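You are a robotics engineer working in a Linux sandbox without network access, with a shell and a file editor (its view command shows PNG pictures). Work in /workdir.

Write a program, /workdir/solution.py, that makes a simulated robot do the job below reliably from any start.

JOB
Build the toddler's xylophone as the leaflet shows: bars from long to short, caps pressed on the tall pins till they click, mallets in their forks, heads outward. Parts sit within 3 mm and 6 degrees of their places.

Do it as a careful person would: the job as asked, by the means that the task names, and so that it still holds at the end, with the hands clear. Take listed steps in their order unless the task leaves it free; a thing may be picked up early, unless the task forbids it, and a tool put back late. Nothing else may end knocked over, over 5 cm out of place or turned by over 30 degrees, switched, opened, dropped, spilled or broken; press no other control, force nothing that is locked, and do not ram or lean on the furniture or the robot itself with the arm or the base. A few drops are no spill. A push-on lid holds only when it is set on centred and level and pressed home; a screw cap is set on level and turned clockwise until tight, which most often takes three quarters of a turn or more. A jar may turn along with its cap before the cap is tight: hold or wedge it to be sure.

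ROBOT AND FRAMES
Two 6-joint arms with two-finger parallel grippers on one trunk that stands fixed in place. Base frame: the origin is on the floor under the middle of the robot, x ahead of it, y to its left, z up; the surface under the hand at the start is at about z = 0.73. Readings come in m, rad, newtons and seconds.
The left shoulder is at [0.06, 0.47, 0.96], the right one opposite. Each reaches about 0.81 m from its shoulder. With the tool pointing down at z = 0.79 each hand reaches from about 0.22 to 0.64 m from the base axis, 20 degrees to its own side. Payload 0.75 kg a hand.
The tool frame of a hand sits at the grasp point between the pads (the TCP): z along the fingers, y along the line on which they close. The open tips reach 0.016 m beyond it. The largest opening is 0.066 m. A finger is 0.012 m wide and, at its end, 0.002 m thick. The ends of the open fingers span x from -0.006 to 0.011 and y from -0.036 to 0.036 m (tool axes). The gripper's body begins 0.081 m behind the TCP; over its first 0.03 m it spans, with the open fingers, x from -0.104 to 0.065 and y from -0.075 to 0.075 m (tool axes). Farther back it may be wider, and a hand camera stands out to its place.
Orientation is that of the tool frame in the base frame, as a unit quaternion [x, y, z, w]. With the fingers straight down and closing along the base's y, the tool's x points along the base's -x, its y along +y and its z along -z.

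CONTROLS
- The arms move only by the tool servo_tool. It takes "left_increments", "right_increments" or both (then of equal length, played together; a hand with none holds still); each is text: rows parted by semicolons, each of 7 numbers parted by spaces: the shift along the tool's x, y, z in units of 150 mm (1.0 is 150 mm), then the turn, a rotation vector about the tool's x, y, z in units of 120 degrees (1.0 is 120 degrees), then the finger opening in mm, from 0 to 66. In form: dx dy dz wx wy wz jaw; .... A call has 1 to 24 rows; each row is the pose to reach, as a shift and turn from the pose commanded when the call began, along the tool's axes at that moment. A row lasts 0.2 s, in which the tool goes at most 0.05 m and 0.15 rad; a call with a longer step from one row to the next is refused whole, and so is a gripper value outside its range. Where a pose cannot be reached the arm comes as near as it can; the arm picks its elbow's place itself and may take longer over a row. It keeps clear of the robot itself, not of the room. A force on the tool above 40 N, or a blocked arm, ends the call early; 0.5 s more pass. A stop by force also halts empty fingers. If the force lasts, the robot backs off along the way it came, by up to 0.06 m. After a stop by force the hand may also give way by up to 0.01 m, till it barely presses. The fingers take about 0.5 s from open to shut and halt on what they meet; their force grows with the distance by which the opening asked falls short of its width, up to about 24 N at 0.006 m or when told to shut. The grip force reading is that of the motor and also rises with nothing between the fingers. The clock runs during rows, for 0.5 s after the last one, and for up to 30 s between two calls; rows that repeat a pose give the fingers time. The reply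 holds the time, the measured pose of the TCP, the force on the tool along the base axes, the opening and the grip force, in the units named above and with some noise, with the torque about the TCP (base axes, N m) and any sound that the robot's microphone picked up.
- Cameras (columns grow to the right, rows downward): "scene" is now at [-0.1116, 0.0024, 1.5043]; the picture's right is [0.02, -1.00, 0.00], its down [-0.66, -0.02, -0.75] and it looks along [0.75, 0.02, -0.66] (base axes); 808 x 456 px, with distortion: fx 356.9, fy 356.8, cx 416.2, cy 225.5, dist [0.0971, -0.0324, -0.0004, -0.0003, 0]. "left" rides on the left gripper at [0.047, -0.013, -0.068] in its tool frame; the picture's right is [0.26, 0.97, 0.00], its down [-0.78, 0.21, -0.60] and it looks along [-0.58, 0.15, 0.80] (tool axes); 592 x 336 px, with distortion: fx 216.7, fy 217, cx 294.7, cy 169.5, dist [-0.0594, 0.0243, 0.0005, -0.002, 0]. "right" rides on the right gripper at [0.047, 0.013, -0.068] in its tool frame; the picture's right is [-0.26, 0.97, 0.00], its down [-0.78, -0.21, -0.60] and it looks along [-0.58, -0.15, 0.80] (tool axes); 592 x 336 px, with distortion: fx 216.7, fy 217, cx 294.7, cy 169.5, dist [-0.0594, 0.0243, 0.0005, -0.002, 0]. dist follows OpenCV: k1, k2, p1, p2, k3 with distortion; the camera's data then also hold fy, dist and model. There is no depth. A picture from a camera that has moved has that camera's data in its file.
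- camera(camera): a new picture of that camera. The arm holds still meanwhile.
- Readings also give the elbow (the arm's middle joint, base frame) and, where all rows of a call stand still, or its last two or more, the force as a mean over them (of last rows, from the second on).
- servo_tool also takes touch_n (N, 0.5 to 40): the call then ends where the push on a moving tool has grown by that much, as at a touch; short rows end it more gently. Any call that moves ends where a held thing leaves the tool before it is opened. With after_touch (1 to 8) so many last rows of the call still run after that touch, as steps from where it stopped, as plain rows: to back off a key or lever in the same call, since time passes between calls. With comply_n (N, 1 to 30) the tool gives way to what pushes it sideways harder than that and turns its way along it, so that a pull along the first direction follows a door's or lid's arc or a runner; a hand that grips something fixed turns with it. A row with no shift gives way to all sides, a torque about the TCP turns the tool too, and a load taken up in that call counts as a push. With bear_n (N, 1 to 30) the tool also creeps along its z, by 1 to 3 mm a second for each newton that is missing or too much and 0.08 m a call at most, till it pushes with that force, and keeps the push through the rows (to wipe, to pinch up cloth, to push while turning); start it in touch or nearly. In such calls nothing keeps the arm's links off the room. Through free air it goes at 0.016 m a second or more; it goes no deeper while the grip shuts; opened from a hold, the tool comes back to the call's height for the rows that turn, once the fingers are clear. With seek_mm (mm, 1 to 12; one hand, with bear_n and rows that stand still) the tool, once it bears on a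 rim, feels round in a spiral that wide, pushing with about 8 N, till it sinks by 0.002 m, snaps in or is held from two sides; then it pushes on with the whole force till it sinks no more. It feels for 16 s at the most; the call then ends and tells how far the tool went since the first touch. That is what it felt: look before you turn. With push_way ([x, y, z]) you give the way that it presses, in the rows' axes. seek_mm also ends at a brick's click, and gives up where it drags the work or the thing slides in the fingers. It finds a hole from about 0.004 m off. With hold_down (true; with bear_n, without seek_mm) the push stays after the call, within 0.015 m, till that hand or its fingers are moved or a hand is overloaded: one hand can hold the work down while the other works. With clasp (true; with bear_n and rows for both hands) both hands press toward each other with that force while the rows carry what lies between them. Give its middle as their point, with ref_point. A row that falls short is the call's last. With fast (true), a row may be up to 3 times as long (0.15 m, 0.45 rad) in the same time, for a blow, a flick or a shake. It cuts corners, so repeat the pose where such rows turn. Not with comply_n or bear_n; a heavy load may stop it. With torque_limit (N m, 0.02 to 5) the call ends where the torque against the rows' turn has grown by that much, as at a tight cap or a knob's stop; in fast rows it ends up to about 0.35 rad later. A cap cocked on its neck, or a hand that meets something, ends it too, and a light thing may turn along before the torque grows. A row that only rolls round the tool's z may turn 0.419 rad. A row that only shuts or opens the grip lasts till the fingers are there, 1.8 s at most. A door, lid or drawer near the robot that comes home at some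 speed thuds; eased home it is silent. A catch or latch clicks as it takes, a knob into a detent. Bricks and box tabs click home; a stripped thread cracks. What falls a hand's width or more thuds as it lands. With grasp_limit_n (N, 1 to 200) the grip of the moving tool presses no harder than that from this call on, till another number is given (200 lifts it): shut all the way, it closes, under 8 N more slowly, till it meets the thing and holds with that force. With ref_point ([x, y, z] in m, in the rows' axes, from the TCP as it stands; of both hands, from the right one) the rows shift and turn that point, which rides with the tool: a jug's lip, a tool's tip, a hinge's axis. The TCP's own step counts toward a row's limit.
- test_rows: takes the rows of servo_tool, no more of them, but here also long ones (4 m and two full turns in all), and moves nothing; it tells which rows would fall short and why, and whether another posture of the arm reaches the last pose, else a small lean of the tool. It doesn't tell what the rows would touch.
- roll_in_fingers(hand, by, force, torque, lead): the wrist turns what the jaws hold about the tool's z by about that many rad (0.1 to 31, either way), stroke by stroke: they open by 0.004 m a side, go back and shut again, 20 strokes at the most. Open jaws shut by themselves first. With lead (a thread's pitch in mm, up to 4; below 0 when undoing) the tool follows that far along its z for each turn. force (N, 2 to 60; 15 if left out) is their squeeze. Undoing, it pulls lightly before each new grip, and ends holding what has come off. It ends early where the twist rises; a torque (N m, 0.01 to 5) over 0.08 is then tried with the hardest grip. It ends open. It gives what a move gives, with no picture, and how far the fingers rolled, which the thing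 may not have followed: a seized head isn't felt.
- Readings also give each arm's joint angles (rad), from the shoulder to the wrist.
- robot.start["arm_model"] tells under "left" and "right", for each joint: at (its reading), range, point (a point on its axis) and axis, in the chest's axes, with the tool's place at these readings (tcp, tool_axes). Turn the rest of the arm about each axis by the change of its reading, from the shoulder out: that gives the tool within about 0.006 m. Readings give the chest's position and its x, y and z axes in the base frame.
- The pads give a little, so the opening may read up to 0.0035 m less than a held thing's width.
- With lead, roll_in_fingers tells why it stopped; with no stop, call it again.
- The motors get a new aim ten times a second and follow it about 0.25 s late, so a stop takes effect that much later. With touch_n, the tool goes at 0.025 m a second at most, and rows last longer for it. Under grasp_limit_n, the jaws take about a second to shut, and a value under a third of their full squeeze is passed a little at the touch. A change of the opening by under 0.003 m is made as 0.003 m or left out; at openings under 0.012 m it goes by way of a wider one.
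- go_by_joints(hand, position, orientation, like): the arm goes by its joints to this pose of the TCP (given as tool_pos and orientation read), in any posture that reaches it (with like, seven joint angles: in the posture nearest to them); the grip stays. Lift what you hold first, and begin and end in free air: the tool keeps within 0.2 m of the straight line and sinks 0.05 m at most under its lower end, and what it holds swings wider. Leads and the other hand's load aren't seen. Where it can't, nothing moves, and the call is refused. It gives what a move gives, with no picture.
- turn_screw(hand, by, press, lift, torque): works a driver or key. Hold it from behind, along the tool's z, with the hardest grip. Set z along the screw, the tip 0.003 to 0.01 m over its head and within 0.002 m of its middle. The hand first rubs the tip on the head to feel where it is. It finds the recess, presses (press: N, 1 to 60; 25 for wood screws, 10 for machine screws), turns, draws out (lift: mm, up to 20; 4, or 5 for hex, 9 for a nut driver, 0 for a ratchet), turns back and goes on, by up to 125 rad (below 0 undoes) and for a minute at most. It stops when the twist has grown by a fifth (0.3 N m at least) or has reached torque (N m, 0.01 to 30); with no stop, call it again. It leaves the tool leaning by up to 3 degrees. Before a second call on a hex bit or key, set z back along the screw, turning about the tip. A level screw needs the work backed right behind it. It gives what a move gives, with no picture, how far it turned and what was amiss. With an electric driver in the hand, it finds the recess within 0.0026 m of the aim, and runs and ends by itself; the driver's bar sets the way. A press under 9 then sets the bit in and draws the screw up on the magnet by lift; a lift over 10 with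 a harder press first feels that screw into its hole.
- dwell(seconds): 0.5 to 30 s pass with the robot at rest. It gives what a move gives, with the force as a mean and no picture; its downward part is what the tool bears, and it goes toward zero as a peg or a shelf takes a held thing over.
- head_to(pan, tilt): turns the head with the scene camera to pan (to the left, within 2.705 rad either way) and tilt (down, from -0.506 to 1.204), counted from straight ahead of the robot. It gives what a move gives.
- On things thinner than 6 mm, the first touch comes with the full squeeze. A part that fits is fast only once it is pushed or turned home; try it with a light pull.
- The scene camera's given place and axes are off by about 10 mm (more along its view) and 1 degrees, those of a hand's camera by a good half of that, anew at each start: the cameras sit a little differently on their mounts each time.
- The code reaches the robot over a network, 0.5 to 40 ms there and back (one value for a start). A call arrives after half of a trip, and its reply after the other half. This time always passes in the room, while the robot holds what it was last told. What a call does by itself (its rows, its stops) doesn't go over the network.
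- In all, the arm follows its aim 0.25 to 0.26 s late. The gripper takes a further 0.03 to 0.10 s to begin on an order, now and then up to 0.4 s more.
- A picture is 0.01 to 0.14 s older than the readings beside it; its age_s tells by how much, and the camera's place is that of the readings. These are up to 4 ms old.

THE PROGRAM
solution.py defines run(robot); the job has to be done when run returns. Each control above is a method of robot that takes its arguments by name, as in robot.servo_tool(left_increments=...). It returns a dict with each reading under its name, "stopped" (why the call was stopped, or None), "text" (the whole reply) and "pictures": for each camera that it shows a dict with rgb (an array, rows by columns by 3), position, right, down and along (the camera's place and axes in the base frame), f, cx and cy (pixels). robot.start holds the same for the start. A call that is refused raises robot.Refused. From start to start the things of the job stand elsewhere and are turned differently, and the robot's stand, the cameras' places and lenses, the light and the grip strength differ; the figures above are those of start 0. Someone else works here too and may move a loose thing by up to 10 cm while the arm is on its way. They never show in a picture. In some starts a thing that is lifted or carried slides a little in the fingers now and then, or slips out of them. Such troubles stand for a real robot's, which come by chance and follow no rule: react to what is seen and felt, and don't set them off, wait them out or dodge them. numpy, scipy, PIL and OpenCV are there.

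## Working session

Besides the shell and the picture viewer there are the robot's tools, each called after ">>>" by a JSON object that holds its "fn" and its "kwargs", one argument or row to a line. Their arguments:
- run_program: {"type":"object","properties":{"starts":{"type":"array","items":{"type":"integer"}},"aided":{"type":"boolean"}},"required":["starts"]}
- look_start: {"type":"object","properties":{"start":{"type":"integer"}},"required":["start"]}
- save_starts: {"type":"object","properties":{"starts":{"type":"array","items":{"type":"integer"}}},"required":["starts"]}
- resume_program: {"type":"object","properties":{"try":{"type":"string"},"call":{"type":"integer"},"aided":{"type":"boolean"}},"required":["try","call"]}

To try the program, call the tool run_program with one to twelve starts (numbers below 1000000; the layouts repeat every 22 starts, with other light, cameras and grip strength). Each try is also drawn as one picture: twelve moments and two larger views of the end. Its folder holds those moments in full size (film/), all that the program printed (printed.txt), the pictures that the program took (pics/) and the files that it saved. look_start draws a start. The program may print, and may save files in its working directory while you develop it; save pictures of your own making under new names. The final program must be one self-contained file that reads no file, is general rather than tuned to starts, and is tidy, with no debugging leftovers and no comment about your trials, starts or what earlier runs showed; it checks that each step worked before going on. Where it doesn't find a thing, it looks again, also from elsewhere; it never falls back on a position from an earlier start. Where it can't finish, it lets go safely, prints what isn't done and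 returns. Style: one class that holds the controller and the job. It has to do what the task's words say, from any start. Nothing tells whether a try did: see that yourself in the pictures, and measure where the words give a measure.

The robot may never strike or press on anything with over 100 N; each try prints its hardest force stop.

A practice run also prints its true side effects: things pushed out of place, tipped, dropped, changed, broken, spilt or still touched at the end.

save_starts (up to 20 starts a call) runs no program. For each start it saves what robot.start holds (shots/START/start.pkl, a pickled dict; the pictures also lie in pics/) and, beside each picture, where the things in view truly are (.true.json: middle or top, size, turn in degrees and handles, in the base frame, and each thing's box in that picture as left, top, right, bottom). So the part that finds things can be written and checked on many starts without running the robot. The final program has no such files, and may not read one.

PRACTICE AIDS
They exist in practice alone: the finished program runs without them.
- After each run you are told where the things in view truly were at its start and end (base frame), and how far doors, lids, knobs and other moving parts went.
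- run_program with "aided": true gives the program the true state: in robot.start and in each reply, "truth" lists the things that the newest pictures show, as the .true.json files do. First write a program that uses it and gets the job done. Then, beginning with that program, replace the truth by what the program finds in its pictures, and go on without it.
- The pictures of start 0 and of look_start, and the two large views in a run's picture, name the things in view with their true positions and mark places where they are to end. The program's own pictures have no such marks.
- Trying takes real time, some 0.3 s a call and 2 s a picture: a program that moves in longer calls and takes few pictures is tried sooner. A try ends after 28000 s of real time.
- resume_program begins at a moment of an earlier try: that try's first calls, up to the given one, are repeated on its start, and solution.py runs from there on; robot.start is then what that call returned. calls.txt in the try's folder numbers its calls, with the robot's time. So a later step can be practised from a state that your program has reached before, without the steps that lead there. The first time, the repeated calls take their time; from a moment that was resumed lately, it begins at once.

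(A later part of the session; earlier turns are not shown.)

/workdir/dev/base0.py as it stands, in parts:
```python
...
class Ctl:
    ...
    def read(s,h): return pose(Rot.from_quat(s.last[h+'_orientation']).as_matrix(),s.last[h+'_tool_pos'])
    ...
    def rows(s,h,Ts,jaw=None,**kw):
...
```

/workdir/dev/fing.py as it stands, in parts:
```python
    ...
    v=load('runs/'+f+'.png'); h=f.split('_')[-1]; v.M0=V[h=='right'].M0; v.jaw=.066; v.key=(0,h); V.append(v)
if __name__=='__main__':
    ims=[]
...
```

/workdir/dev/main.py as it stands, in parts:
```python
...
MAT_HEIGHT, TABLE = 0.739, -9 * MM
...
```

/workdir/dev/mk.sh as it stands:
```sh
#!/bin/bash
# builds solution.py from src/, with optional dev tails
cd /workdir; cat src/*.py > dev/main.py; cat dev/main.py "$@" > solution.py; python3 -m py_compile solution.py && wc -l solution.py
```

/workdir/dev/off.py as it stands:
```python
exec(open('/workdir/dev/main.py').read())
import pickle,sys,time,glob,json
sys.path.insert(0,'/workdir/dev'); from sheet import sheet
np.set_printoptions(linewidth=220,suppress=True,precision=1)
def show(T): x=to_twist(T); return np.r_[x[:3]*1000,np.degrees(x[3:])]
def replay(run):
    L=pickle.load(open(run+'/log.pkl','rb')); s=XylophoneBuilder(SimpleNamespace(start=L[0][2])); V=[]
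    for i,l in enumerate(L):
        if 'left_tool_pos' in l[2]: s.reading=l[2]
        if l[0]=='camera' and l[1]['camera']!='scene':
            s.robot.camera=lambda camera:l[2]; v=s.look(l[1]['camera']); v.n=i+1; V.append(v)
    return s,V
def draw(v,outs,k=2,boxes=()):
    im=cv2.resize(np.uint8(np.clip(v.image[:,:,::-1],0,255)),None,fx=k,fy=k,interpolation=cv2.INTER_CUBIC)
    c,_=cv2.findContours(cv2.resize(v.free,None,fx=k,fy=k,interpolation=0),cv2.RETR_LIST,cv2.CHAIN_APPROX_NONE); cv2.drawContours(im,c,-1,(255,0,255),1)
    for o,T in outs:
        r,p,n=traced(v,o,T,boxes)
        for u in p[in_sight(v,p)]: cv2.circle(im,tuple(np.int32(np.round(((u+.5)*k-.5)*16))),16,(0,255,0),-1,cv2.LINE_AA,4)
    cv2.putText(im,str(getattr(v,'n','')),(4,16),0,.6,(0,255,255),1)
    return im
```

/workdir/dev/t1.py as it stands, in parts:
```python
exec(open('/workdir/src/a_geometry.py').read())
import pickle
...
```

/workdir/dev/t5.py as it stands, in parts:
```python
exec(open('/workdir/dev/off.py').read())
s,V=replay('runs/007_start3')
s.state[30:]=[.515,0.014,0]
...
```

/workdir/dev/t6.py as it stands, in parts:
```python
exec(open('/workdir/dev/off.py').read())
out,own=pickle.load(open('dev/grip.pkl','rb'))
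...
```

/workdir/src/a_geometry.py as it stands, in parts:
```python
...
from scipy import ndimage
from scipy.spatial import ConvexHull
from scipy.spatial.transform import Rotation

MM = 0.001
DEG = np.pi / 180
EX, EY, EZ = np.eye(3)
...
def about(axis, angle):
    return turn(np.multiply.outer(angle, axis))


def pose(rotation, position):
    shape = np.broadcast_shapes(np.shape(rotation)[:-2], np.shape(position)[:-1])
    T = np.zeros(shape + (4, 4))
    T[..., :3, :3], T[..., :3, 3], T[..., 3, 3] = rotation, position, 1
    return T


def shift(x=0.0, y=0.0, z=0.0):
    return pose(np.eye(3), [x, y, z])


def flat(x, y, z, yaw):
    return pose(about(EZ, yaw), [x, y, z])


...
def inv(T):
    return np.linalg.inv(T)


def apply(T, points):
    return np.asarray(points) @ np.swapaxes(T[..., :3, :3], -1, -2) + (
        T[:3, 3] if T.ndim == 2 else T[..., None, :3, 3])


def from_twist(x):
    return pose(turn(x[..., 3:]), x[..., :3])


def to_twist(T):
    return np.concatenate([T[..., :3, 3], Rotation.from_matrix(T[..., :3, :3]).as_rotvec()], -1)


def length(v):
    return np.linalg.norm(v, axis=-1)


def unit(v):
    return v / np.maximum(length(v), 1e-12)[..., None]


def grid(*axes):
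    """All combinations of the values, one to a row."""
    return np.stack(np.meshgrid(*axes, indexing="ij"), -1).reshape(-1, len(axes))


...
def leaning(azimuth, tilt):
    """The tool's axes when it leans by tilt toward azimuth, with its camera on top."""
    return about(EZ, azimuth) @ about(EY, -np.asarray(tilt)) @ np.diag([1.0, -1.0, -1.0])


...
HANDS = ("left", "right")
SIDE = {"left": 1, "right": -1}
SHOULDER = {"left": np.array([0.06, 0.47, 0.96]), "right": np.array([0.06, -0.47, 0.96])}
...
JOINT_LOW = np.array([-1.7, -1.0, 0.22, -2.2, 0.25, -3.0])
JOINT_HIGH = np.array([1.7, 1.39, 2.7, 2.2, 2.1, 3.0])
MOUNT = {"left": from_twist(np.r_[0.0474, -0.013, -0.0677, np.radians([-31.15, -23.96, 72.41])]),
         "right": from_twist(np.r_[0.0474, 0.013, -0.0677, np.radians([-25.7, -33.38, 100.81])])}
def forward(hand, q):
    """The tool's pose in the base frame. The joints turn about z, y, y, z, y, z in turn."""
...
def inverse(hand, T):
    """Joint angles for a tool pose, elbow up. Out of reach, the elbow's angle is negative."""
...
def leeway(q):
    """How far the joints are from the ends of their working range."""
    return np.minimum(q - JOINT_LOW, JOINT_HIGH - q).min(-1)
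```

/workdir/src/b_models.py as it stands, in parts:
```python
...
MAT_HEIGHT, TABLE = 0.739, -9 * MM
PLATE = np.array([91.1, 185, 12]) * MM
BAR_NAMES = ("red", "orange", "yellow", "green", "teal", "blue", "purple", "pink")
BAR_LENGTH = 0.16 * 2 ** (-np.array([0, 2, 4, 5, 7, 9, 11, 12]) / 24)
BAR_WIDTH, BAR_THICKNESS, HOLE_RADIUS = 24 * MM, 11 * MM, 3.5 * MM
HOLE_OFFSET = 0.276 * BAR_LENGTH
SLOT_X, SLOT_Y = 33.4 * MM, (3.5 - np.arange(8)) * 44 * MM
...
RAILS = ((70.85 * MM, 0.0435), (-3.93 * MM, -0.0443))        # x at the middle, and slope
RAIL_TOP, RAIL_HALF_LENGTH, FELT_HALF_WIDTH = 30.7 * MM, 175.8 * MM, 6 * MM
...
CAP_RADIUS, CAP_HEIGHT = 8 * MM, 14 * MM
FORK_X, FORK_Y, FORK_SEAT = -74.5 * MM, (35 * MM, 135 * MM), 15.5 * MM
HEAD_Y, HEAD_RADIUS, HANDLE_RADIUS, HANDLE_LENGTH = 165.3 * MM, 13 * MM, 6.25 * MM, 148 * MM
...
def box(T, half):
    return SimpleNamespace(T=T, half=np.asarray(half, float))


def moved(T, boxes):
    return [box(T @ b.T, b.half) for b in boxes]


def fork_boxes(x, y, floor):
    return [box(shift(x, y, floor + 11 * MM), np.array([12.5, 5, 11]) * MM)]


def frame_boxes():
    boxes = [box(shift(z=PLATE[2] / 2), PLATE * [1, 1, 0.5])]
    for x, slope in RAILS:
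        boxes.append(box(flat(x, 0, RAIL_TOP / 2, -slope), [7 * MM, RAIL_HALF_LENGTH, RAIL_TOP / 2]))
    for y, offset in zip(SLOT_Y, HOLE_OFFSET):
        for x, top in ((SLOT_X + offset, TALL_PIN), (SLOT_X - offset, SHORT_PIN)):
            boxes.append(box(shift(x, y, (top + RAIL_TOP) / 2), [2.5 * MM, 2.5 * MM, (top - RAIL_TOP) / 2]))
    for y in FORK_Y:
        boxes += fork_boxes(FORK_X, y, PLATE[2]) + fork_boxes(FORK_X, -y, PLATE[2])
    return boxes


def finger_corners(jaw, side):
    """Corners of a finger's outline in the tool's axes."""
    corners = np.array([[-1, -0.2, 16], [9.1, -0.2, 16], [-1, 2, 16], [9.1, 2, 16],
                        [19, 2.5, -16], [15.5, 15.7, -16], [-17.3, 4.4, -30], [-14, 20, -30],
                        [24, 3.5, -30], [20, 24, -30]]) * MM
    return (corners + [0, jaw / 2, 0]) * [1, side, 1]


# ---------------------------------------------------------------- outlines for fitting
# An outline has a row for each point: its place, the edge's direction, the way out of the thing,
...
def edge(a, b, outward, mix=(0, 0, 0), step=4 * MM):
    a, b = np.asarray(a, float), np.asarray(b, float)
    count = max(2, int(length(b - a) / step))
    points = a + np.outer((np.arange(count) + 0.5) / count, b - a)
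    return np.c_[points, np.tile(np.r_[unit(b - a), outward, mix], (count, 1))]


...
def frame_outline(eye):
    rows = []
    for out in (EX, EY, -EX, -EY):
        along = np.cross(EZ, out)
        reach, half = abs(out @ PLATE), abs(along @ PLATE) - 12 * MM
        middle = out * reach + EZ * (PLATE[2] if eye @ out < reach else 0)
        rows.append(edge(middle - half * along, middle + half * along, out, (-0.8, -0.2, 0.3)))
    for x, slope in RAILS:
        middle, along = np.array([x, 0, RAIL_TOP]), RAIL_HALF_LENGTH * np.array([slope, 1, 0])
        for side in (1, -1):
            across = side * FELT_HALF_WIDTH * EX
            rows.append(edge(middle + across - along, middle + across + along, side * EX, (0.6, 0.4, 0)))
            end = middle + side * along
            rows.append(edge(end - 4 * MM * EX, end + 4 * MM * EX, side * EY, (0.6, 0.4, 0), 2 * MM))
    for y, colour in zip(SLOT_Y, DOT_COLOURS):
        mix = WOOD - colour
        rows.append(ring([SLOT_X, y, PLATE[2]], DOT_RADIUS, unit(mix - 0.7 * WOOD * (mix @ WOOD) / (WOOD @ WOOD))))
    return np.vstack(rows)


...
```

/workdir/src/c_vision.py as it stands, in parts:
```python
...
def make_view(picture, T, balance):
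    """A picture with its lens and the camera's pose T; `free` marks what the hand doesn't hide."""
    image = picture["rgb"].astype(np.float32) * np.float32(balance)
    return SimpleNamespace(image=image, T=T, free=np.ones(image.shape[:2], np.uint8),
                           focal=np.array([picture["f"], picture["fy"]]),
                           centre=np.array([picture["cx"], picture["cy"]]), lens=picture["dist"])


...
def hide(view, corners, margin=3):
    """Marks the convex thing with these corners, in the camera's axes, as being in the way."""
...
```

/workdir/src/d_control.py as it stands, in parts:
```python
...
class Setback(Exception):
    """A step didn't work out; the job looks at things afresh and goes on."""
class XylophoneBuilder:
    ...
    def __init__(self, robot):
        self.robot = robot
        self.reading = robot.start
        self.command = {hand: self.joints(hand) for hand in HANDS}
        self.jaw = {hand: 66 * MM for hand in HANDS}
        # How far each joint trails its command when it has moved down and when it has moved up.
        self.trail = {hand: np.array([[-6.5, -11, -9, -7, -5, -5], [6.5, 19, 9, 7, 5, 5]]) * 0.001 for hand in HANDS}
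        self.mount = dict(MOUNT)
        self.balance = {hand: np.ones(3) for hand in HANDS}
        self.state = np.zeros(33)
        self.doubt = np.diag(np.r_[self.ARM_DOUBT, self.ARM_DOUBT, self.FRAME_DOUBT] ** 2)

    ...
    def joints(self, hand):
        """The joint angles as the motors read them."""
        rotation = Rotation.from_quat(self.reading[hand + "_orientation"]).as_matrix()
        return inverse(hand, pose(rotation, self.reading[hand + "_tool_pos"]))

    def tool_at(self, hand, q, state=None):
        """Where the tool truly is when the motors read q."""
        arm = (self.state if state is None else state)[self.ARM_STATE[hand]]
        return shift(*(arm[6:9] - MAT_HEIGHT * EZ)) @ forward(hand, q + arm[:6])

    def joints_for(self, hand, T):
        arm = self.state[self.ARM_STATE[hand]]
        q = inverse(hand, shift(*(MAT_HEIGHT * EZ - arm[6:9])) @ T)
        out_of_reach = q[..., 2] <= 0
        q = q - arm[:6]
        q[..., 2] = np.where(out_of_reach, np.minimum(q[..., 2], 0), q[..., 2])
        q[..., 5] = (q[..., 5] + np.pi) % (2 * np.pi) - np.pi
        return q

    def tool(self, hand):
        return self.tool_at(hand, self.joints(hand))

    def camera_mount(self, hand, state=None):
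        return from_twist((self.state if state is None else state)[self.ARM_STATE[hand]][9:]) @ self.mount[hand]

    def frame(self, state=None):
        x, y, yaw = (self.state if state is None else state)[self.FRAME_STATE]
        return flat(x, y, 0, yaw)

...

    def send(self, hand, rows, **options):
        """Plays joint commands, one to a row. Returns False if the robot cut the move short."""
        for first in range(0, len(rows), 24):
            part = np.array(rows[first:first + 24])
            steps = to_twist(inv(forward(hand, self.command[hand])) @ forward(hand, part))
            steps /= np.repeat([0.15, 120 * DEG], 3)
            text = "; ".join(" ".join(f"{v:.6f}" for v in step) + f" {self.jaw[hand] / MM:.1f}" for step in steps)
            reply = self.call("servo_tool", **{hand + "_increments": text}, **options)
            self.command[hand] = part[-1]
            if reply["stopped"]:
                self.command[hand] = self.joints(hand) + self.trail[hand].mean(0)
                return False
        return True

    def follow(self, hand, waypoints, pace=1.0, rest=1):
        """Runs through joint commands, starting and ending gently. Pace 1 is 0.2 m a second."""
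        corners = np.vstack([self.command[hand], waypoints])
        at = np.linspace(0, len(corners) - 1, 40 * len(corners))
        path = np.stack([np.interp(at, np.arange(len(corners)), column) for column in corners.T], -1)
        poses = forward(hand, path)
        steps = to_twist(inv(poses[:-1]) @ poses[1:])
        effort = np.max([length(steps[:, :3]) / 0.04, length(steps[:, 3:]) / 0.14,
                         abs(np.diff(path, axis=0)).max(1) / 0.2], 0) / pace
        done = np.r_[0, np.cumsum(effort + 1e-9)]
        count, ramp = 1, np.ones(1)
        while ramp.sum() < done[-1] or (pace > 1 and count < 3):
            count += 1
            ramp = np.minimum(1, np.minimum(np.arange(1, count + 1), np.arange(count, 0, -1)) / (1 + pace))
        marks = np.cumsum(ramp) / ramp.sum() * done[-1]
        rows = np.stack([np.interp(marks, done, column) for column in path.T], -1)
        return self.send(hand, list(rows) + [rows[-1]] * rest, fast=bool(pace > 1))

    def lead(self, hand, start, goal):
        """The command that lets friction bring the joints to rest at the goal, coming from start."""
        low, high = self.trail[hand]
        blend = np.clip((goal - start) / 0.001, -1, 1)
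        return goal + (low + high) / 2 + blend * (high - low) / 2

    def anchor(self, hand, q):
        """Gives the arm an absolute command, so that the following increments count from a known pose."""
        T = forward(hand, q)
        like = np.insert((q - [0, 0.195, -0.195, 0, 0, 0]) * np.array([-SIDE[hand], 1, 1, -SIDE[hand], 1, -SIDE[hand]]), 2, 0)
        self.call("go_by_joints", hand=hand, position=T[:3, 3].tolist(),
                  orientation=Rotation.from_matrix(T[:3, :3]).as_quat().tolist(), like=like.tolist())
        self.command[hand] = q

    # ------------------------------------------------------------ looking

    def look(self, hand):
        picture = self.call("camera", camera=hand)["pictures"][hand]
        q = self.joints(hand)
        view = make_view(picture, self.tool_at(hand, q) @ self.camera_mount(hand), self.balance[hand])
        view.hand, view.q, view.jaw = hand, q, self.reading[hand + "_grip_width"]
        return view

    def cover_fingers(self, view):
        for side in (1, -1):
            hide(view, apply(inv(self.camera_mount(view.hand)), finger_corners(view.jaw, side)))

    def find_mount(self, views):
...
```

View /workdir/v/a.png

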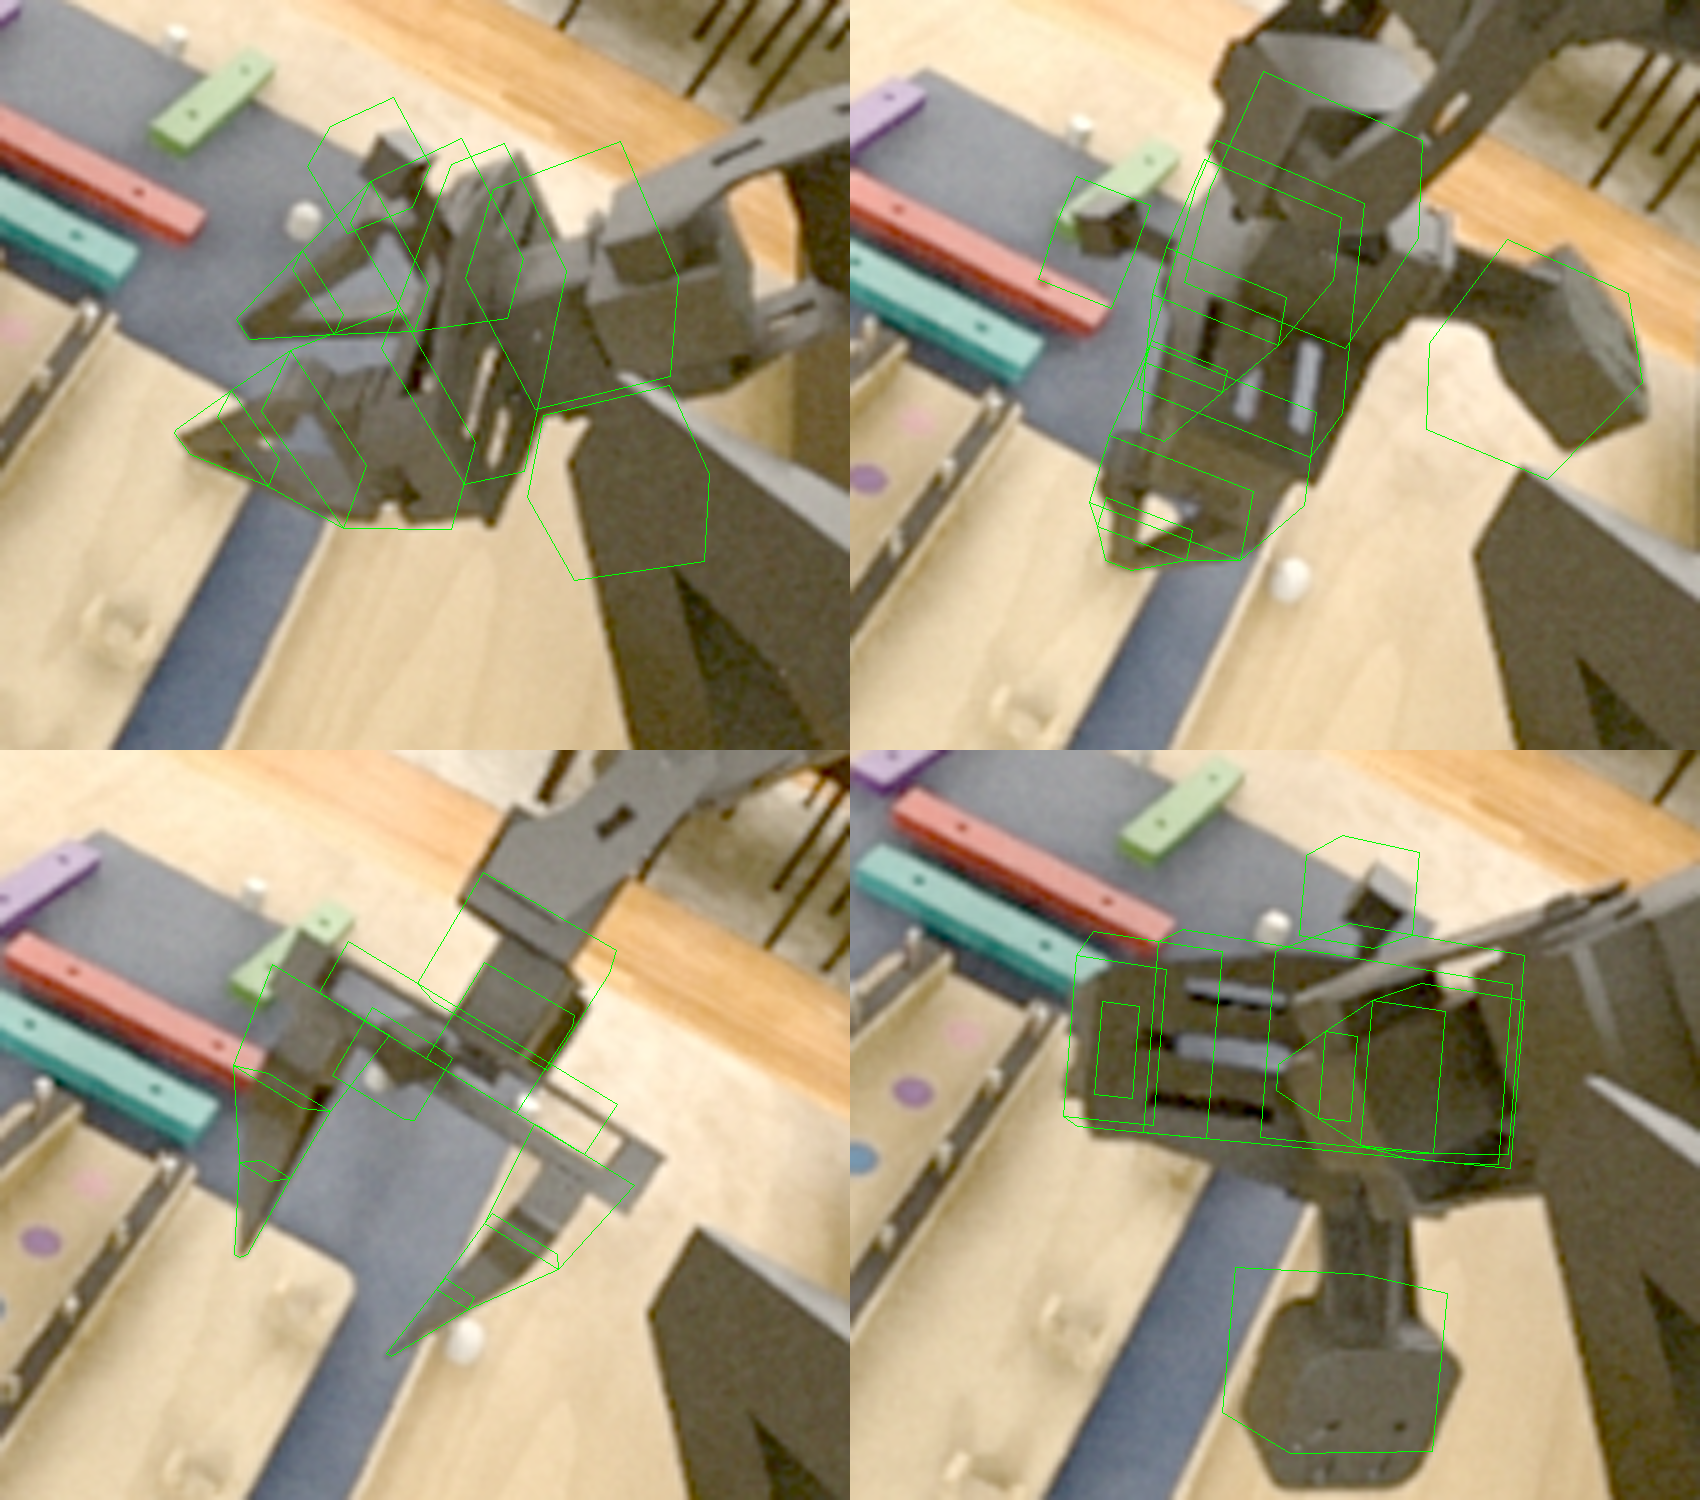

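```bash
cd /workdir; python3 - <<'EOF'
p='src/b_models.py'; s=open(p).read()
s=s.replace('''PLATE = np.array([91.1, 185, 12]) * MM
''','''PLATE_NEAR, PLATE_FAR, PLATE_HALF_WIDTH, PLATE_TOP = -91.1 * MM, 93 * MM, 185 * MM, 12 * MM
''')
s=s.replace("boxes = [box(shift(z=PLATE[2] / 2), PLATE * [1, 1, 0.5])]","boxes = [box(shift(3 * MM, 0, PLATE_TOP / 2), [94 * MM, PLATE_HALF_WIDTH, PLATE_TOP / 2])]")
a=s.index("    rows = []\n    for out in (EX, EY"); b=s.index("    for x, slope in RAILS:\n        middle")
s=s[:a]+'''    rows, widening = [], RAILS[0][1] * PLATE_HALF_WIDTH
    corners = np.array([[PLATE_FAR - widening, -PLATE_HALF_WIDTH, 0], [PLATE_FAR + widening, PLATE_HALF_WIDTH, 0],
                        [PLATE_NEAR, PLATE_HALF_WIDTH, 0], [PLATE_NEAR, -PLATE_HALF_WIDTH, 0]])
    for a, b in zip(corners, np.roll(corners, -1, 0)):
        rounded, out = 12 * MM * unit(b - a), np.cross(unit(b - a), EZ)
        level = EZ * (PLATE_TOP if (eye - a) @ out < 0 else 0)
        rows.append(edge(a + rounded + level, b - rounded + level, out, (-0.8, -0.2, 0.3)))
'''+s[b:]
s=s.replace("PLATE[2]","PLATE_TOP")
a=s.index("def finger_corners"); b=s.index("# ---------------------------------------------------------------- outlines")
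s=s[:a]+'''def bar_boxes(index):
    return [box(np.eye(4), [BAR_LENGTH[index] / 2, BAR_WIDTH / 2, BAR_THICKNESS / 2])]


def cap_boxes():
    return [box(np.eye(4), [0.9 * CAP_RADIUS, 0.9 * CAP_RADIUS, CAP_HEIGHT / 2])]


def mallet_boxes():
    """The mallet's origin is the middle of its head; the handle points along -x."""
    return [box(np.eye(4), [0.9 * HEAD_RADIUS] * 3),
            box(shift(-HANDLE_LENGTH / 2), [HANDLE_LENGTH / 2, HANDLE_RADIUS, HANDLE_RADIUS])]


def corners_of(boxes):
    return np.array([apply(b.T, grid(*[(-1, 1)] * 3) * b.half) for b in boxes])


def finger_pieces(jaw):
    """The fingers as convex pieces of eight corners each, in the tool's axes, tips first."""
    cuts = np.array([[16, -1, 9.1, -0.2, 2], [-16, -12.4, 19, 2.5, 15.7],
                     [-45, -22.6, 27, 5.5, 30], [-72, -27, 27, 10, 36]]) * MM
    return np.array([[[x, side * (jaw / 2 + y), cut[0]] for cut in cuts[k:k + 2] for x in cut[1:3] for y in cut[3:]]
                     for k in range(3) for side in (1, -1)])


def body_pieces(hand):
    """The rest of the hand, a little larger than life: rail, motor, wrist, camera and camera block."""
    spans = np.array([[[-30, 30], [-79, 79], [-105, -69]], [[-30, 30], [-28, 28], [-150, -100]],
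                      [[-45, 45], [-45, 45], [-240, -140]], [[25, 65], [0, 26 * SIDE[hand]], [-88, -62]],
                      [[-85, -25], [-15, 15], [-145, -115]]]) * MM
    block = box(pose(about(EY, 25 * DEG), np.array([-88, 0, -117]) * MM), np.array([24, 24, 17]) * MM)
    return np.concatenate([[grid(*span) for span in spans], corners_of([block])])


def clearances(pieces, poses, boxes, enough=0.04):
    """For each pose, the least gap between the convex pieces and the boxes (by separating axes)."""
    back = inv(np.array([b.T for b in boxes]))
    halves = np.array([b.half for b in boxes])
    ends = np.array([(a, a + bit) for bit in (1, 2, 4) for a in range(8) if not a & bit]).T
    gaps = np.full(len(poses), enough)
    for first in range(0, len(poses), 50):
        corners = apply(back @ poses[first:first + 50, None], pieces.reshape(-1, 3))
        corners = corners.reshape(corners.shape[:2] + pieces.shape)
        rough = (np.maximum(corners.min(3), -corners.max(3)) - halves[:, None]).max(-1)
        at, which, piece = np.nonzero(rough < enough)
        near = corners[at, which, piece]
        edges = near[:, ends[1]] - near[:, ends[0]]
        faces = np.cross(edges[:, [0, 3, 4, 7, 0, 3]], edges[:, [4, 7, 8, 11, 8, 11]])
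        axes = unit(np.concatenate([faces] + [np.cross(edges, axis) for axis in (EX, EY, EZ)], 1) + 1e-12)
        spans = axes @ np.swapaxes(near, 1, 2)
        fine = np.maximum(spans.min(2), -spans.max(2)) - (abs(axes) * halves[which, None]).sum(-1)
        np.minimum.at(gaps, first + at, np.maximum(fine.max(1, initial=-1), rough[at, which, piece]))
    return gaps


'''+s[b:]
open(p,'w').write(s)
p='src/d_control.py'; s=open(p).read()
s=s.replace('''        for side in (1, -1):
            hide(view, apply(inv(self.camera_mount(view.hand)), finger_corners(view.jaw, side)))
''','''        for piece in finger_pieces(view.jaw):
            hide(view, apply(inv(self.camera_mount(view.hand)), piece))
''')
open(p,'w').write(s)
p='src/a_geometry.py'; s=open(p).read()
s=s.replace("from scipy.spatial import ConvexHull\n","")
open(p,'w').write(s)
EOF
dev/mk.sh
cat > dev/t7.py <<'EOF'
exec(open('/workdir/dev/off.py').read())
s,V=replay('runs/007_start3')
def world(fy,assembled=True):
    F=flat(.517,fy,0,0); B=[box(shift(.5,0,-.05),[1,1,.05])]+moved(F,frame_boxes())
    for k in range(8*assembled):
        B+=moved(F@shift(SLOT_X,SLOT_Y[k],RAIL_TOP+.0055),bar_boxes(k))+moved(F@shift(SLOT_X+HOLE_OFFSET[k],SLOT_Y[k],RAIL_TOP+.019),cap_boxes())
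    for y in FORK_Y:
        for g in(1,-1): B+=moved(F,fork_boxes(.1585,g*y,0))
    B.append(box(F@pose(about(EY,15*DEG),[.208,0,0])@shift(.005,0,.13),[.005,.18,.13]))
    return F,B
if __name__=='__main__':
  for fy,h in((-.035,'left'),(.015,'left'),(.015,'right'),(-.035,'right')):
    F,B=world(fy); g=SIDE[h]
    M=F@flat(.1585,g*HEAD_Y,FORK_SEAT,g*np.pi/2); goal=F@flat(FORK_X,g*HEAD_Y,PLATE_TOP+FORK_SEAT,g*np.pi/2)
    P=np.concatenate([finger_pieces(.022),body_pieces(h)])
    # handle grips
    c=grid(np.arange(-70,-10,3.)*MM,np.arange(-60,61,3.)*DEG,np.arange(-45,46,2.5)*DEG,[0,np.pi])
    G=pose(about(EX,c[:,2])@leaning(c[:,3],c[:,1]),c[:,:1]*EX)@shift(-.003,0,-.011)
    q=s.joints_for(h,M@G); ok=q[:,2]>0.05; ok&=np.minimum(q-JOINT_LOW,JOINT_HIGH-q)[:,[0,1,3,4,5]].min(1)>0
    cl=clearances(P,(M@G)[ok],B); cc=c[ok]; qq=q[ok]
    print(fy,h,ok.sum(),'handle')
    for i in np.argsort(-np.minimum(cl/.002,qq[:,2]/.22))[:4]: print('   ',cc[i]*[1000,57.3,57.3,57.3],'clear %.1f elbow %.2f'%(cl[i]*1000,qq[i,2]),qq[i])
    # head grips
    P=np.concatenate([finger_pieces(.032),body_pieces(h)])
    c=grid(np.arange(-180,180,5.)*DEG,np.arange(-60,61,4.)*DEG,np.arange(-40,41,5)*DEG)
    G=pose(leaning(c[:,0],c[:,1])@about(EX,c[:,2]),[0,0,0])@shift(-.003,0,-.009)
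    q=s.joints_for(h,M@G); ok=leeway(q)>0
    cl=clearances(P,(M@G)[ok],B+moved(M,mallet_boxes()[1:])); cc=c[ok]; qq=q[ok]
    print(fy,h,ok.sum(),'head')
    for i in np.argsort(-np.minimum(cl/.002,qq[:,2]/.22))[:4]: print('   ',cc[i]*57.3,'clear %.1f elbow %.2f'%(cl[i]*1000,qq[i,2]),qq[i])
EOF
time python3 dev/t7.py
```

```text
602 solution.py
-0.035 left 1261 handle
    [-13. -45. -35.   0.] clear -1.4 elbow 0.66 [-0.4  1.4  0.7 -1.2  0.6  2.3]
    [-13.  -45.  -37.5   0. ] clear -2.9 elbow 0.70 [-0.4  1.4  0.7 -1.2  0.6  2.4]
    [-13.   42.  -37.5 180. ] clear -2.9 elbow 0.71 [-0.4  1.4  0.7 -1.2  0.5 -0.8]
    [-13.  -42.  -37.5   0. ] clear -3.0 elbow 0.72 [-0.4  1.4  0.7 -1.2  0.5  2.3]
-0.035 left 2873 head
    [ 35. -56.   5.] clear 2.4 elbow 0.68 [-0.3  1.4  0.7 -1.2  0.6  1.6]
    [ 30. -56.   0.] clear 2.4 elbow 0.70 [-0.3  1.4  0.7 -1.2  0.6  1.6]
    [ 30. -52.   0.] clear 2.1 elbow 0.64 [-0.4  1.4  0.6 -1.1  0.6  1.4]
    [-150.   48.    0.] clear 2.0 elbow 0.61 [-0.4  1.4  0.6 -0.9  0.6 -1.9]
0.015 left 4482 handle
    [-13.  -48.  -27.5   0. ] clear 0.5 elbow 0.65 [-0.3  1.4  0.6 -1.1  0.8  2.2]
    [-13.  -48.  -32.5   0. ] clear 0.2 elbow 0.74 [-0.3  1.4  0.7 -1.2  0.7  2.4]
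    [-13. -48. -30.   0.] clear 0.1 elbow 0.70 [-0.3  1.4  0.7 -1.2  0.8  2.3]
    [-13. -33. -20.   0.] clear -0.2 elbow 0.50 [-0.3  1.4  0.5 -0.6  0.8  1.7]
0.015 left 5196 head
    [ 25. -48.   0.] clear 4.7 elbow 0.65 [-0.3  1.4  0.6 -1.   0.8  1.5]
    [ 25. -52.   0.] clear 4.7 elbow 0.69 [-0.3  1.4  0.7 -1.1  0.8  1.6]
    [ 25. -44.   0.] clear 4.6 elbow 0.59 [-0.3  1.4  0.6 -0.8  0.8  1.3]
    [ 10. -52. -10.] clear 4.5 elbow 0.65 [-0.2  1.4  0.7 -1.1  0.8  1.7]
0.015 right 2479 handle
    [-13.  27.  25. 180.] clear 4.3 elbow 0.51 [0.4 1.4 0.5 0.4 0.7 1.6]
    [-13.  30.  25. 180.] clear 4.3 elbow 0.52 [0.4 1.4 0.5 0.5 0.7 1.5]
    [-13.  33.  25. 180.] clear 4.2 elbow 0.53 [0.4 1.4 0.5 0.6 0.7 1.4]
    [-13.   30.   27.5 180. ] clear 3.9 elbow 0.60 [0.4 1.4 0.6 0.5 0.6 1.5]
0.015 right 3838 head
    [-20. -48.   5.] clear 4.9 elbow 0.59 [ 0.3  1.4  0.6  0.9  0.7 -1.4]
    [-20. -52.   5.] clear 4.9 elbow 0.64 [ 0.3  1.4  0.6  1.1  0.7 -1.6]
    [165.  40. -10.] clear 4.8 elbow 0.55 [0.3 1.4 0.6 0.7 0.7 1.8]
    [165.  44. -10.] clear 4.7 elbow 0.61 [0.3 1.4 0.6 0.8 0.7 1.7]
-0.035 right 5805 handle
    [-13.   21.   22.5 180. ] clear 4.8 elbow 0.61 [0.4 1.3 0.6 0.3 0.8 1.7]
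    [-13.  21.  20. 180.] clear 4.8 elbow 0.52 [0.4 1.4 0.5 0.3 0.8 1.7]
    [-13.   24.   22.5 180. ] clear 4.7 elbow 0.62 [0.3 1.3 0.6 0.4 0.7 1.6]
    [-13.  24.  20. 180.] clear 4.7 elbow 0.54 [0.3 1.3 0.5 0.4 0.8 1.6]
-0.035 right 6012 head
    [170.  44. -10.] clear 5.5 elbow 0.66 [0.2 1.3 0.7 0.9 0.8 1.5]
    [165.  44.  -5.] clear 5.7 elbow 0.61 [0.2 1.4 0.6 0.9 0.9 1.6]
    [-15. -52.   5.] clear 5.4 elbow 0.66 [ 0.2  1.4  0.7  1.1  0.8 -1.7]
    [170.  40. -10.] clear 5.3 elbow 0.62 [0.3 1.3 0.6 0.8 0.8 1.6]
real	0m37.438s
user	0m36.494s
sys	0m0.545s
```

```bash
cd /workdir; python3 - <<'EOF'
p='src/d_control.py'; s=open(p).read()
s=s.replace('''        self.trail = {hand: np.array([[-6.5, -11, -9, -7, -5, -5], [6.5, 19, 9, 7, 5, 5]]) * 0.001 for hand in HANDS}
''','''        self.trails = {hand: np.array([[-6, -33, -22, -7, -5, -7], [6, -3, -4, 7, 4, 7]]) * 0.001 for hand in HANDS}
        self.correction = {hand: np.eye(4) for hand in HANDS}
        self.anchored = {hand: False for hand in HANDS}
        self.held = {hand: None for hand in HANDS}
        self.surroundings = []
''')
s=s.replace("q = inverse(hand, shift(*(MAT_HEIGHT * EZ - arm[6:9])) @ T)","q = inverse(hand, shift(*(MAT_HEIGHT * EZ - arm[6:9])) @ T)")
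s=s.replace("        return self.tool_at(hand, self.joints(hand))","        return self.correction[hand] @ self.tool_at(hand, self.joints(hand))")
a=s.index("    def send(self"); b=s.index("    # ------------------------------------------------------------ looking")
s=s[:a]+'''    def send(self, hand, rows, **options):
        """Plays joint commands, one to a row. Returns False if the robot cut the move short."""
        for first in range(0, len(rows), 24):
            poses = forward(hand, np.vstack([self.command[hand], rows[first:first + 24]]))
            strides = to_twist(inv(poses[:-1]) @ poses[1:])
            fast = bool(length(strides[:, :3]).max() > 0.049 or length(strides[:, 3:]).max() > 0.147)
            steps = to_twist(inv(poses[0]) @ poses[1:]) / np.repeat([0.15, 120 * DEG], 3)
            text = "; ".join(" ".join(f"{v:.6f}" for v in step) + f" {self.jaw[hand] / MM:.1f}" for step in steps)
            reply = self.call("servo_tool", **{hand + "_increments": text}, fast=fast, **options)
            self.command[hand] = np.array(rows[first:first + 24][-1])
            if reply["stopped"]:
                self.command[hand], self.anchored[hand] = self.joints(hand), False
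                return False
        return True

    def weight(self, q):
        """The shoulder's trail grows with the arm's outreach."""
        scale = np.ones_like(q)
        scale[..., 1] = np.maximum(0.3, (np.sin(q[..., 1]) + np.sin(q[..., 1] + q[..., 2])) / 1.85)
        return scale

    def follow(self, hand, waypoints, pace, rest=1):
        """Runs through joint readings, leading each joint by its trail. Pace 1 is 0.2 m a second."""
        corners = np.vstack([self.joints(hand), waypoints])
        at = np.linspace(0, len(corners) - 1, 40 * len(corners))
        path = np.stack([np.interp(at, np.arange(len(corners)), column) for column in corners.T], -1)
        poses = forward(hand, path)
        steps = to_twist(inv(poses[:-1]) @ poses[1:])
        effort = np.max([length(steps[:, :3]) / 0.04, length(steps[:, 3:]) / 0.14,
                         abs(np.diff(path, axis=0)).max(1) / 0.2], 0) / pace
        done = np.r_[0, np.cumsum(effort + 1e-9)]
        ramp = np.ones(1)
        while ramp.sum() < done[-1] or (pace > 1 and len(ramp) < 3):
            count = np.arange(len(ramp) + 1) + 1
            ramp = np.minimum(1, np.minimum(count, count[::-1]) / (1 + pace))
        marks = np.r_[0, np.cumsum(ramp)] / ramp.sum() * done[-1]
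        path = np.stack([np.interp(marks, done, column) for column in path.T], -1)
        back, forth = self.trails[hand][:, None] * self.weight(path)
        lead, rows = np.clip(self.command[hand] - path[0], back[0], forth[0]), []
        for k in range(1, len(path)):
            way = (path[k] - path[k - 1]) * len(path)
            lead = np.where(way > 0.0005, forth[k], np.where(way < -0.0005, back[k], lead))
            if k == 1 and abs(path[0] + lead - self.command[hand])[:3].max() > 0.004:
                rows.append(path[0] + lead)
            rows.append(path[k] + lead)
        rows = np.clip(rows + rows[-1:] * rest, JOINT_LOW - JOINT_SPARE, JOINT_HIGH + JOINT_SPARE)
        return self.send(hand, rows)

    def glide(self, hand, goal, point=(0, 0, 0), pace=0.5, free=True):
        """Moves the tool straight to a pose nearby and returns by how much a point of it misses.

        The wrist sticks and slips, so its small turns are left out and the arm makes up for them.
        A move that is free of contact also shows how far the joints trail at present.
        """
        start, here = self.joints(hand), self.tool(hand)
        twist, back = to_twist(inv(here) @ goal), inv(self.correction[hand])
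        poses = back @ here @ from_twist(np.outer([0.25, 0.5, 0.75, 1], twist))
        path = self.joints_for(hand, poses)
        path[:, 5] = start[5] + (path[:, 5] - start[5] + np.pi) % (2 * np.pi) - np.pi
        path = np.where((abs(path[-1] - start) < 0.012) & (np.arange(6) > 2), start, path)
        for _ in range(3):
            path = np.clip(path, JOINT_LOW - JOINT_SPARE, JOINT_HIGH + JOINT_SPARE)
            spots = apply(self.tool_at(hand, (path + 1e-5 * np.eye(4, 6, -1)[:, None]).reshape(-1, 6)), [point])
            spots = spots.reshape(4, -1, 3)
            slopes = (spots[1:] - spots[0]).transpose(1, 2, 0) / 1e-5
            path[:, :3] += (np.linalg.pinv(slopes, 0.02) @ (apply(poses, [point])[:, 0] - spots[0])[..., None])[..., 0]
        if not self.follow(hand, path, pace):
            raise Setback("a move was cut short: " + str(self.reading["stopped"]))
        if free:
            end = self.joints(hand)
            for joint in np.flatnonzero(abs(path[-1] - start)[:3] > 0.0005):
                way = int(path[-1, joint] > path[-2, joint])
                self.trails[hand][way, joint] = (self.command[hand] - end)[joint] / self.weight(end)[joint]
        return apply(self.tool(hand), point) - apply(goal, point)

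    def anchor(self, hand):
        """Gives the arm an absolute command, so that the increments that follow count from a known pose."""
        q = self.command[hand]
        T = forward(hand, q)
        like = (q - [0, 0.195, -0.195, 0, 0, 0]) * np.where([1, 0, 0, 1, 0, 1], -SIDE[hand], 1)
        self.call("go_by_joints", hand=hand, position=T[:3, 3].tolist(),
                  orientation=Rotation.from_matrix(T[:3, :3]).as_quat().tolist(), like=np.insert(like, 2, 0).tolist())
        self.anchored[hand] = True

    def hand_pieces(self, hand, jaw=None):
        return np.concatenate([finger_pieces(self.jaw[hand] if jaw is None else jaw), body_pieces(hand)])

    def obstacles(self):
        return self.surroundings + moved(self.frame(), frame_boxes())

    def raised(self, hand, q, height):
        """Joint angles for the tool that much higher, and drawn in a little."""
        T = forward(hand, q)
        inward = unit((SHOULDER[hand] - T[:3, 3]) * [1, 1, 0])
        above = inverse(hand, shift(*(height * (EZ + 0.25 * inward))) @ T)
        above[5] = q[5] + (above[5] - q[5] + np.pi) % (2 * np.pi) - np.pi
        return np.clip(above, JOINT_LOW, JOINT_HIGH)

    def travel(self, hand, goal, pace=2.0):
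        """Takes the hand through free air to a pose, by the lowest way that keeps clear of everything."""
        if not self.anchored[hand]:
            self.anchor(hand)
        self.correction[hand] = np.eye(4)
        start, end = self.joints(hand), np.clip(self.joints_for(hand, goal), JOINT_LOW, JOINT_HIGH)
        pieces, boxes = self.hand_pieces(hand), self.obstacles()
        if self.held[hand]:
            pieces = np.concatenate([pieces, corners_of(moved(self.held[hand].in_hand, self.held[hand].boxes))])
        ends = clearances(pieces, self.tool_at(hand, np.array([start, end])), boxes)
        ways = []
        for height in (0, 0.03, 0.06, 0.1, 0.15, 0.21):
            corners = np.array([start, self.raised(hand, start, height), self.raised(hand, end, height), end])
            path = np.vstack([np.linspace(a, b, n) for a, b, n in zip(corners, corners[1:], (4, 30, 4))])
            poses = self.tool_at(hand, path)
            wanted = np.minimum(0.03, np.min([gap - 2 * MM + 0.15 * length(poses[:, :3, 3] - T[:3, 3])
                                              for gap, T in zip(ends, poses[[0, -1]])], 0))
            ways.append(((clearances(pieces, poses, boxes) - wanted).min(), corners))
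            if ways[-1][0] >= 0:
                break
        if not self.follow(hand, max(ways, key=lambda way: way[0])[1][1:], pace):
            raise Setback("a move was cut short: " + str(self.reading["stopped"]))

'''+s[b:]
s=s.replace("view = make_view(picture, self.tool_at(hand, q) @ self.camera_mount(hand), self.balance[hand])","view = make_view(picture, self.tool(hand) @ self.camera_mount(hand), self.balance[hand])")
open(p,'w').write(s)
p='src/a_geometry.py'; s=open(p).read()
s=s.replace('''JOINT_HIGH = np.array([1.7, 1.39, 2.7, 2.2, 2.1, 3.0])
''','''JOINT_HIGH = np.array([1.7, 1.40, 2.7, 2.2, 2.1, 3.0])
JOINT_SPARE = np.array([0.1, 0.014, 0.12, 0.3, 0.15, 0.04])      # beyond the working range, short of the stops
''')
open(p,'w').write(s)
EOF
cat > dev/dev.py <<'EOF'
import pickle, time
np.set_printoptions(linewidth=200,suppress=True,precision=1)
def show(T): x=to_twist(T); return np.r_[x[:3]*1000,np.degrees(x[3:])]
class Dev(XylophoneBuilder):
    def __init__(s,r): s.log=[('start',{},r.start,None,0)]; super().__init__(r)
    def call(s,c,**k):
        t=time.time(); r=super().call(c,**k); s.log.append((c,k,r,{h:s.command[h].copy() for h in HANDS},time.time()-t))
        if r.get('stopped'): print('STOPPED',c,r['stopped'])
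        return r
    def save(s): pickle.dump(s.log[1:],open('log.pkl','wb'))
EOF
cat > dev/x2.py <<'EOF'
def run(robot):
    s=Dev(robot)
    try:
        s.state[30:]=[.52,0,0]
        s.surroundings=[box(shift(.5,0,0),[1,1,.02]),box(shift(.78,0,.12),[.06,.25,.14]),box(shift(0,0,0),[.19,1,.11])]
        P=lambda h,az,t,x,y,z:pose(leaning(az*DEG*SIDE[h],t*DEG),[x,y*SIDE[h],z])
        s.travel('right',P('right',5,30,.36,.35,.26))
        for h in HANDS:
            for a in [(0,36,.50,.08,.20),(0,36,.53,.07,.12),(-5,50,.45,.10,.14),(-15,15,.50,.14,.15),(0,36,.57,.32,.21),(30,36,.52,.48,.22),(5,30,.36,.35,.26)]:
                T=P(h,*a); s.travel(h,T); print(h,'%.2f'%leeway(s.joints_for(h,T)),show(inv(T)@s.tool(h)),s.reading['clock']); s.look(h)
        if abs(robot.start['left_tool_pos'][1]-.0478)<.002:
            rng=np.random.default_rng(0)
            for h,a in(('left',(0,38,.55,.035,.12)),('right',(-50,40,.58,.05,.12))):
                T=P(h,*a); s.travel(h,T); pt=np.array([.01,0,.012])
                for d in [(0,0,-.02),(0,0,-.02),(0,0,0)]+[tuple(np.r_[rng.normal(0,.0015,2),z]) for z in(-.004,0,0,-.002,0,0)]+[(0,0,.03),(0,0,-.02),(0,0,-.01)]:
                    T=shift(*d)@T
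                    for k in range(4):
                        e=s.glide(h,T,pt); print(h,np.array(d)*1000,k,e*1000,show(inv(T)@s.tool(h))[3:],s.trails[h][:,:3].ravel()*1000,s.reading['clock'])
                        if length(e[:2])<.0004 and abs(e[2])<.001: break
                s.travel(h,P(h,5,30,.36,.35,.26))
    finally: s.save()
EOF
dev/mk.sh dev/dev.py dev/x2.py
```

```text
713 solution.py
```

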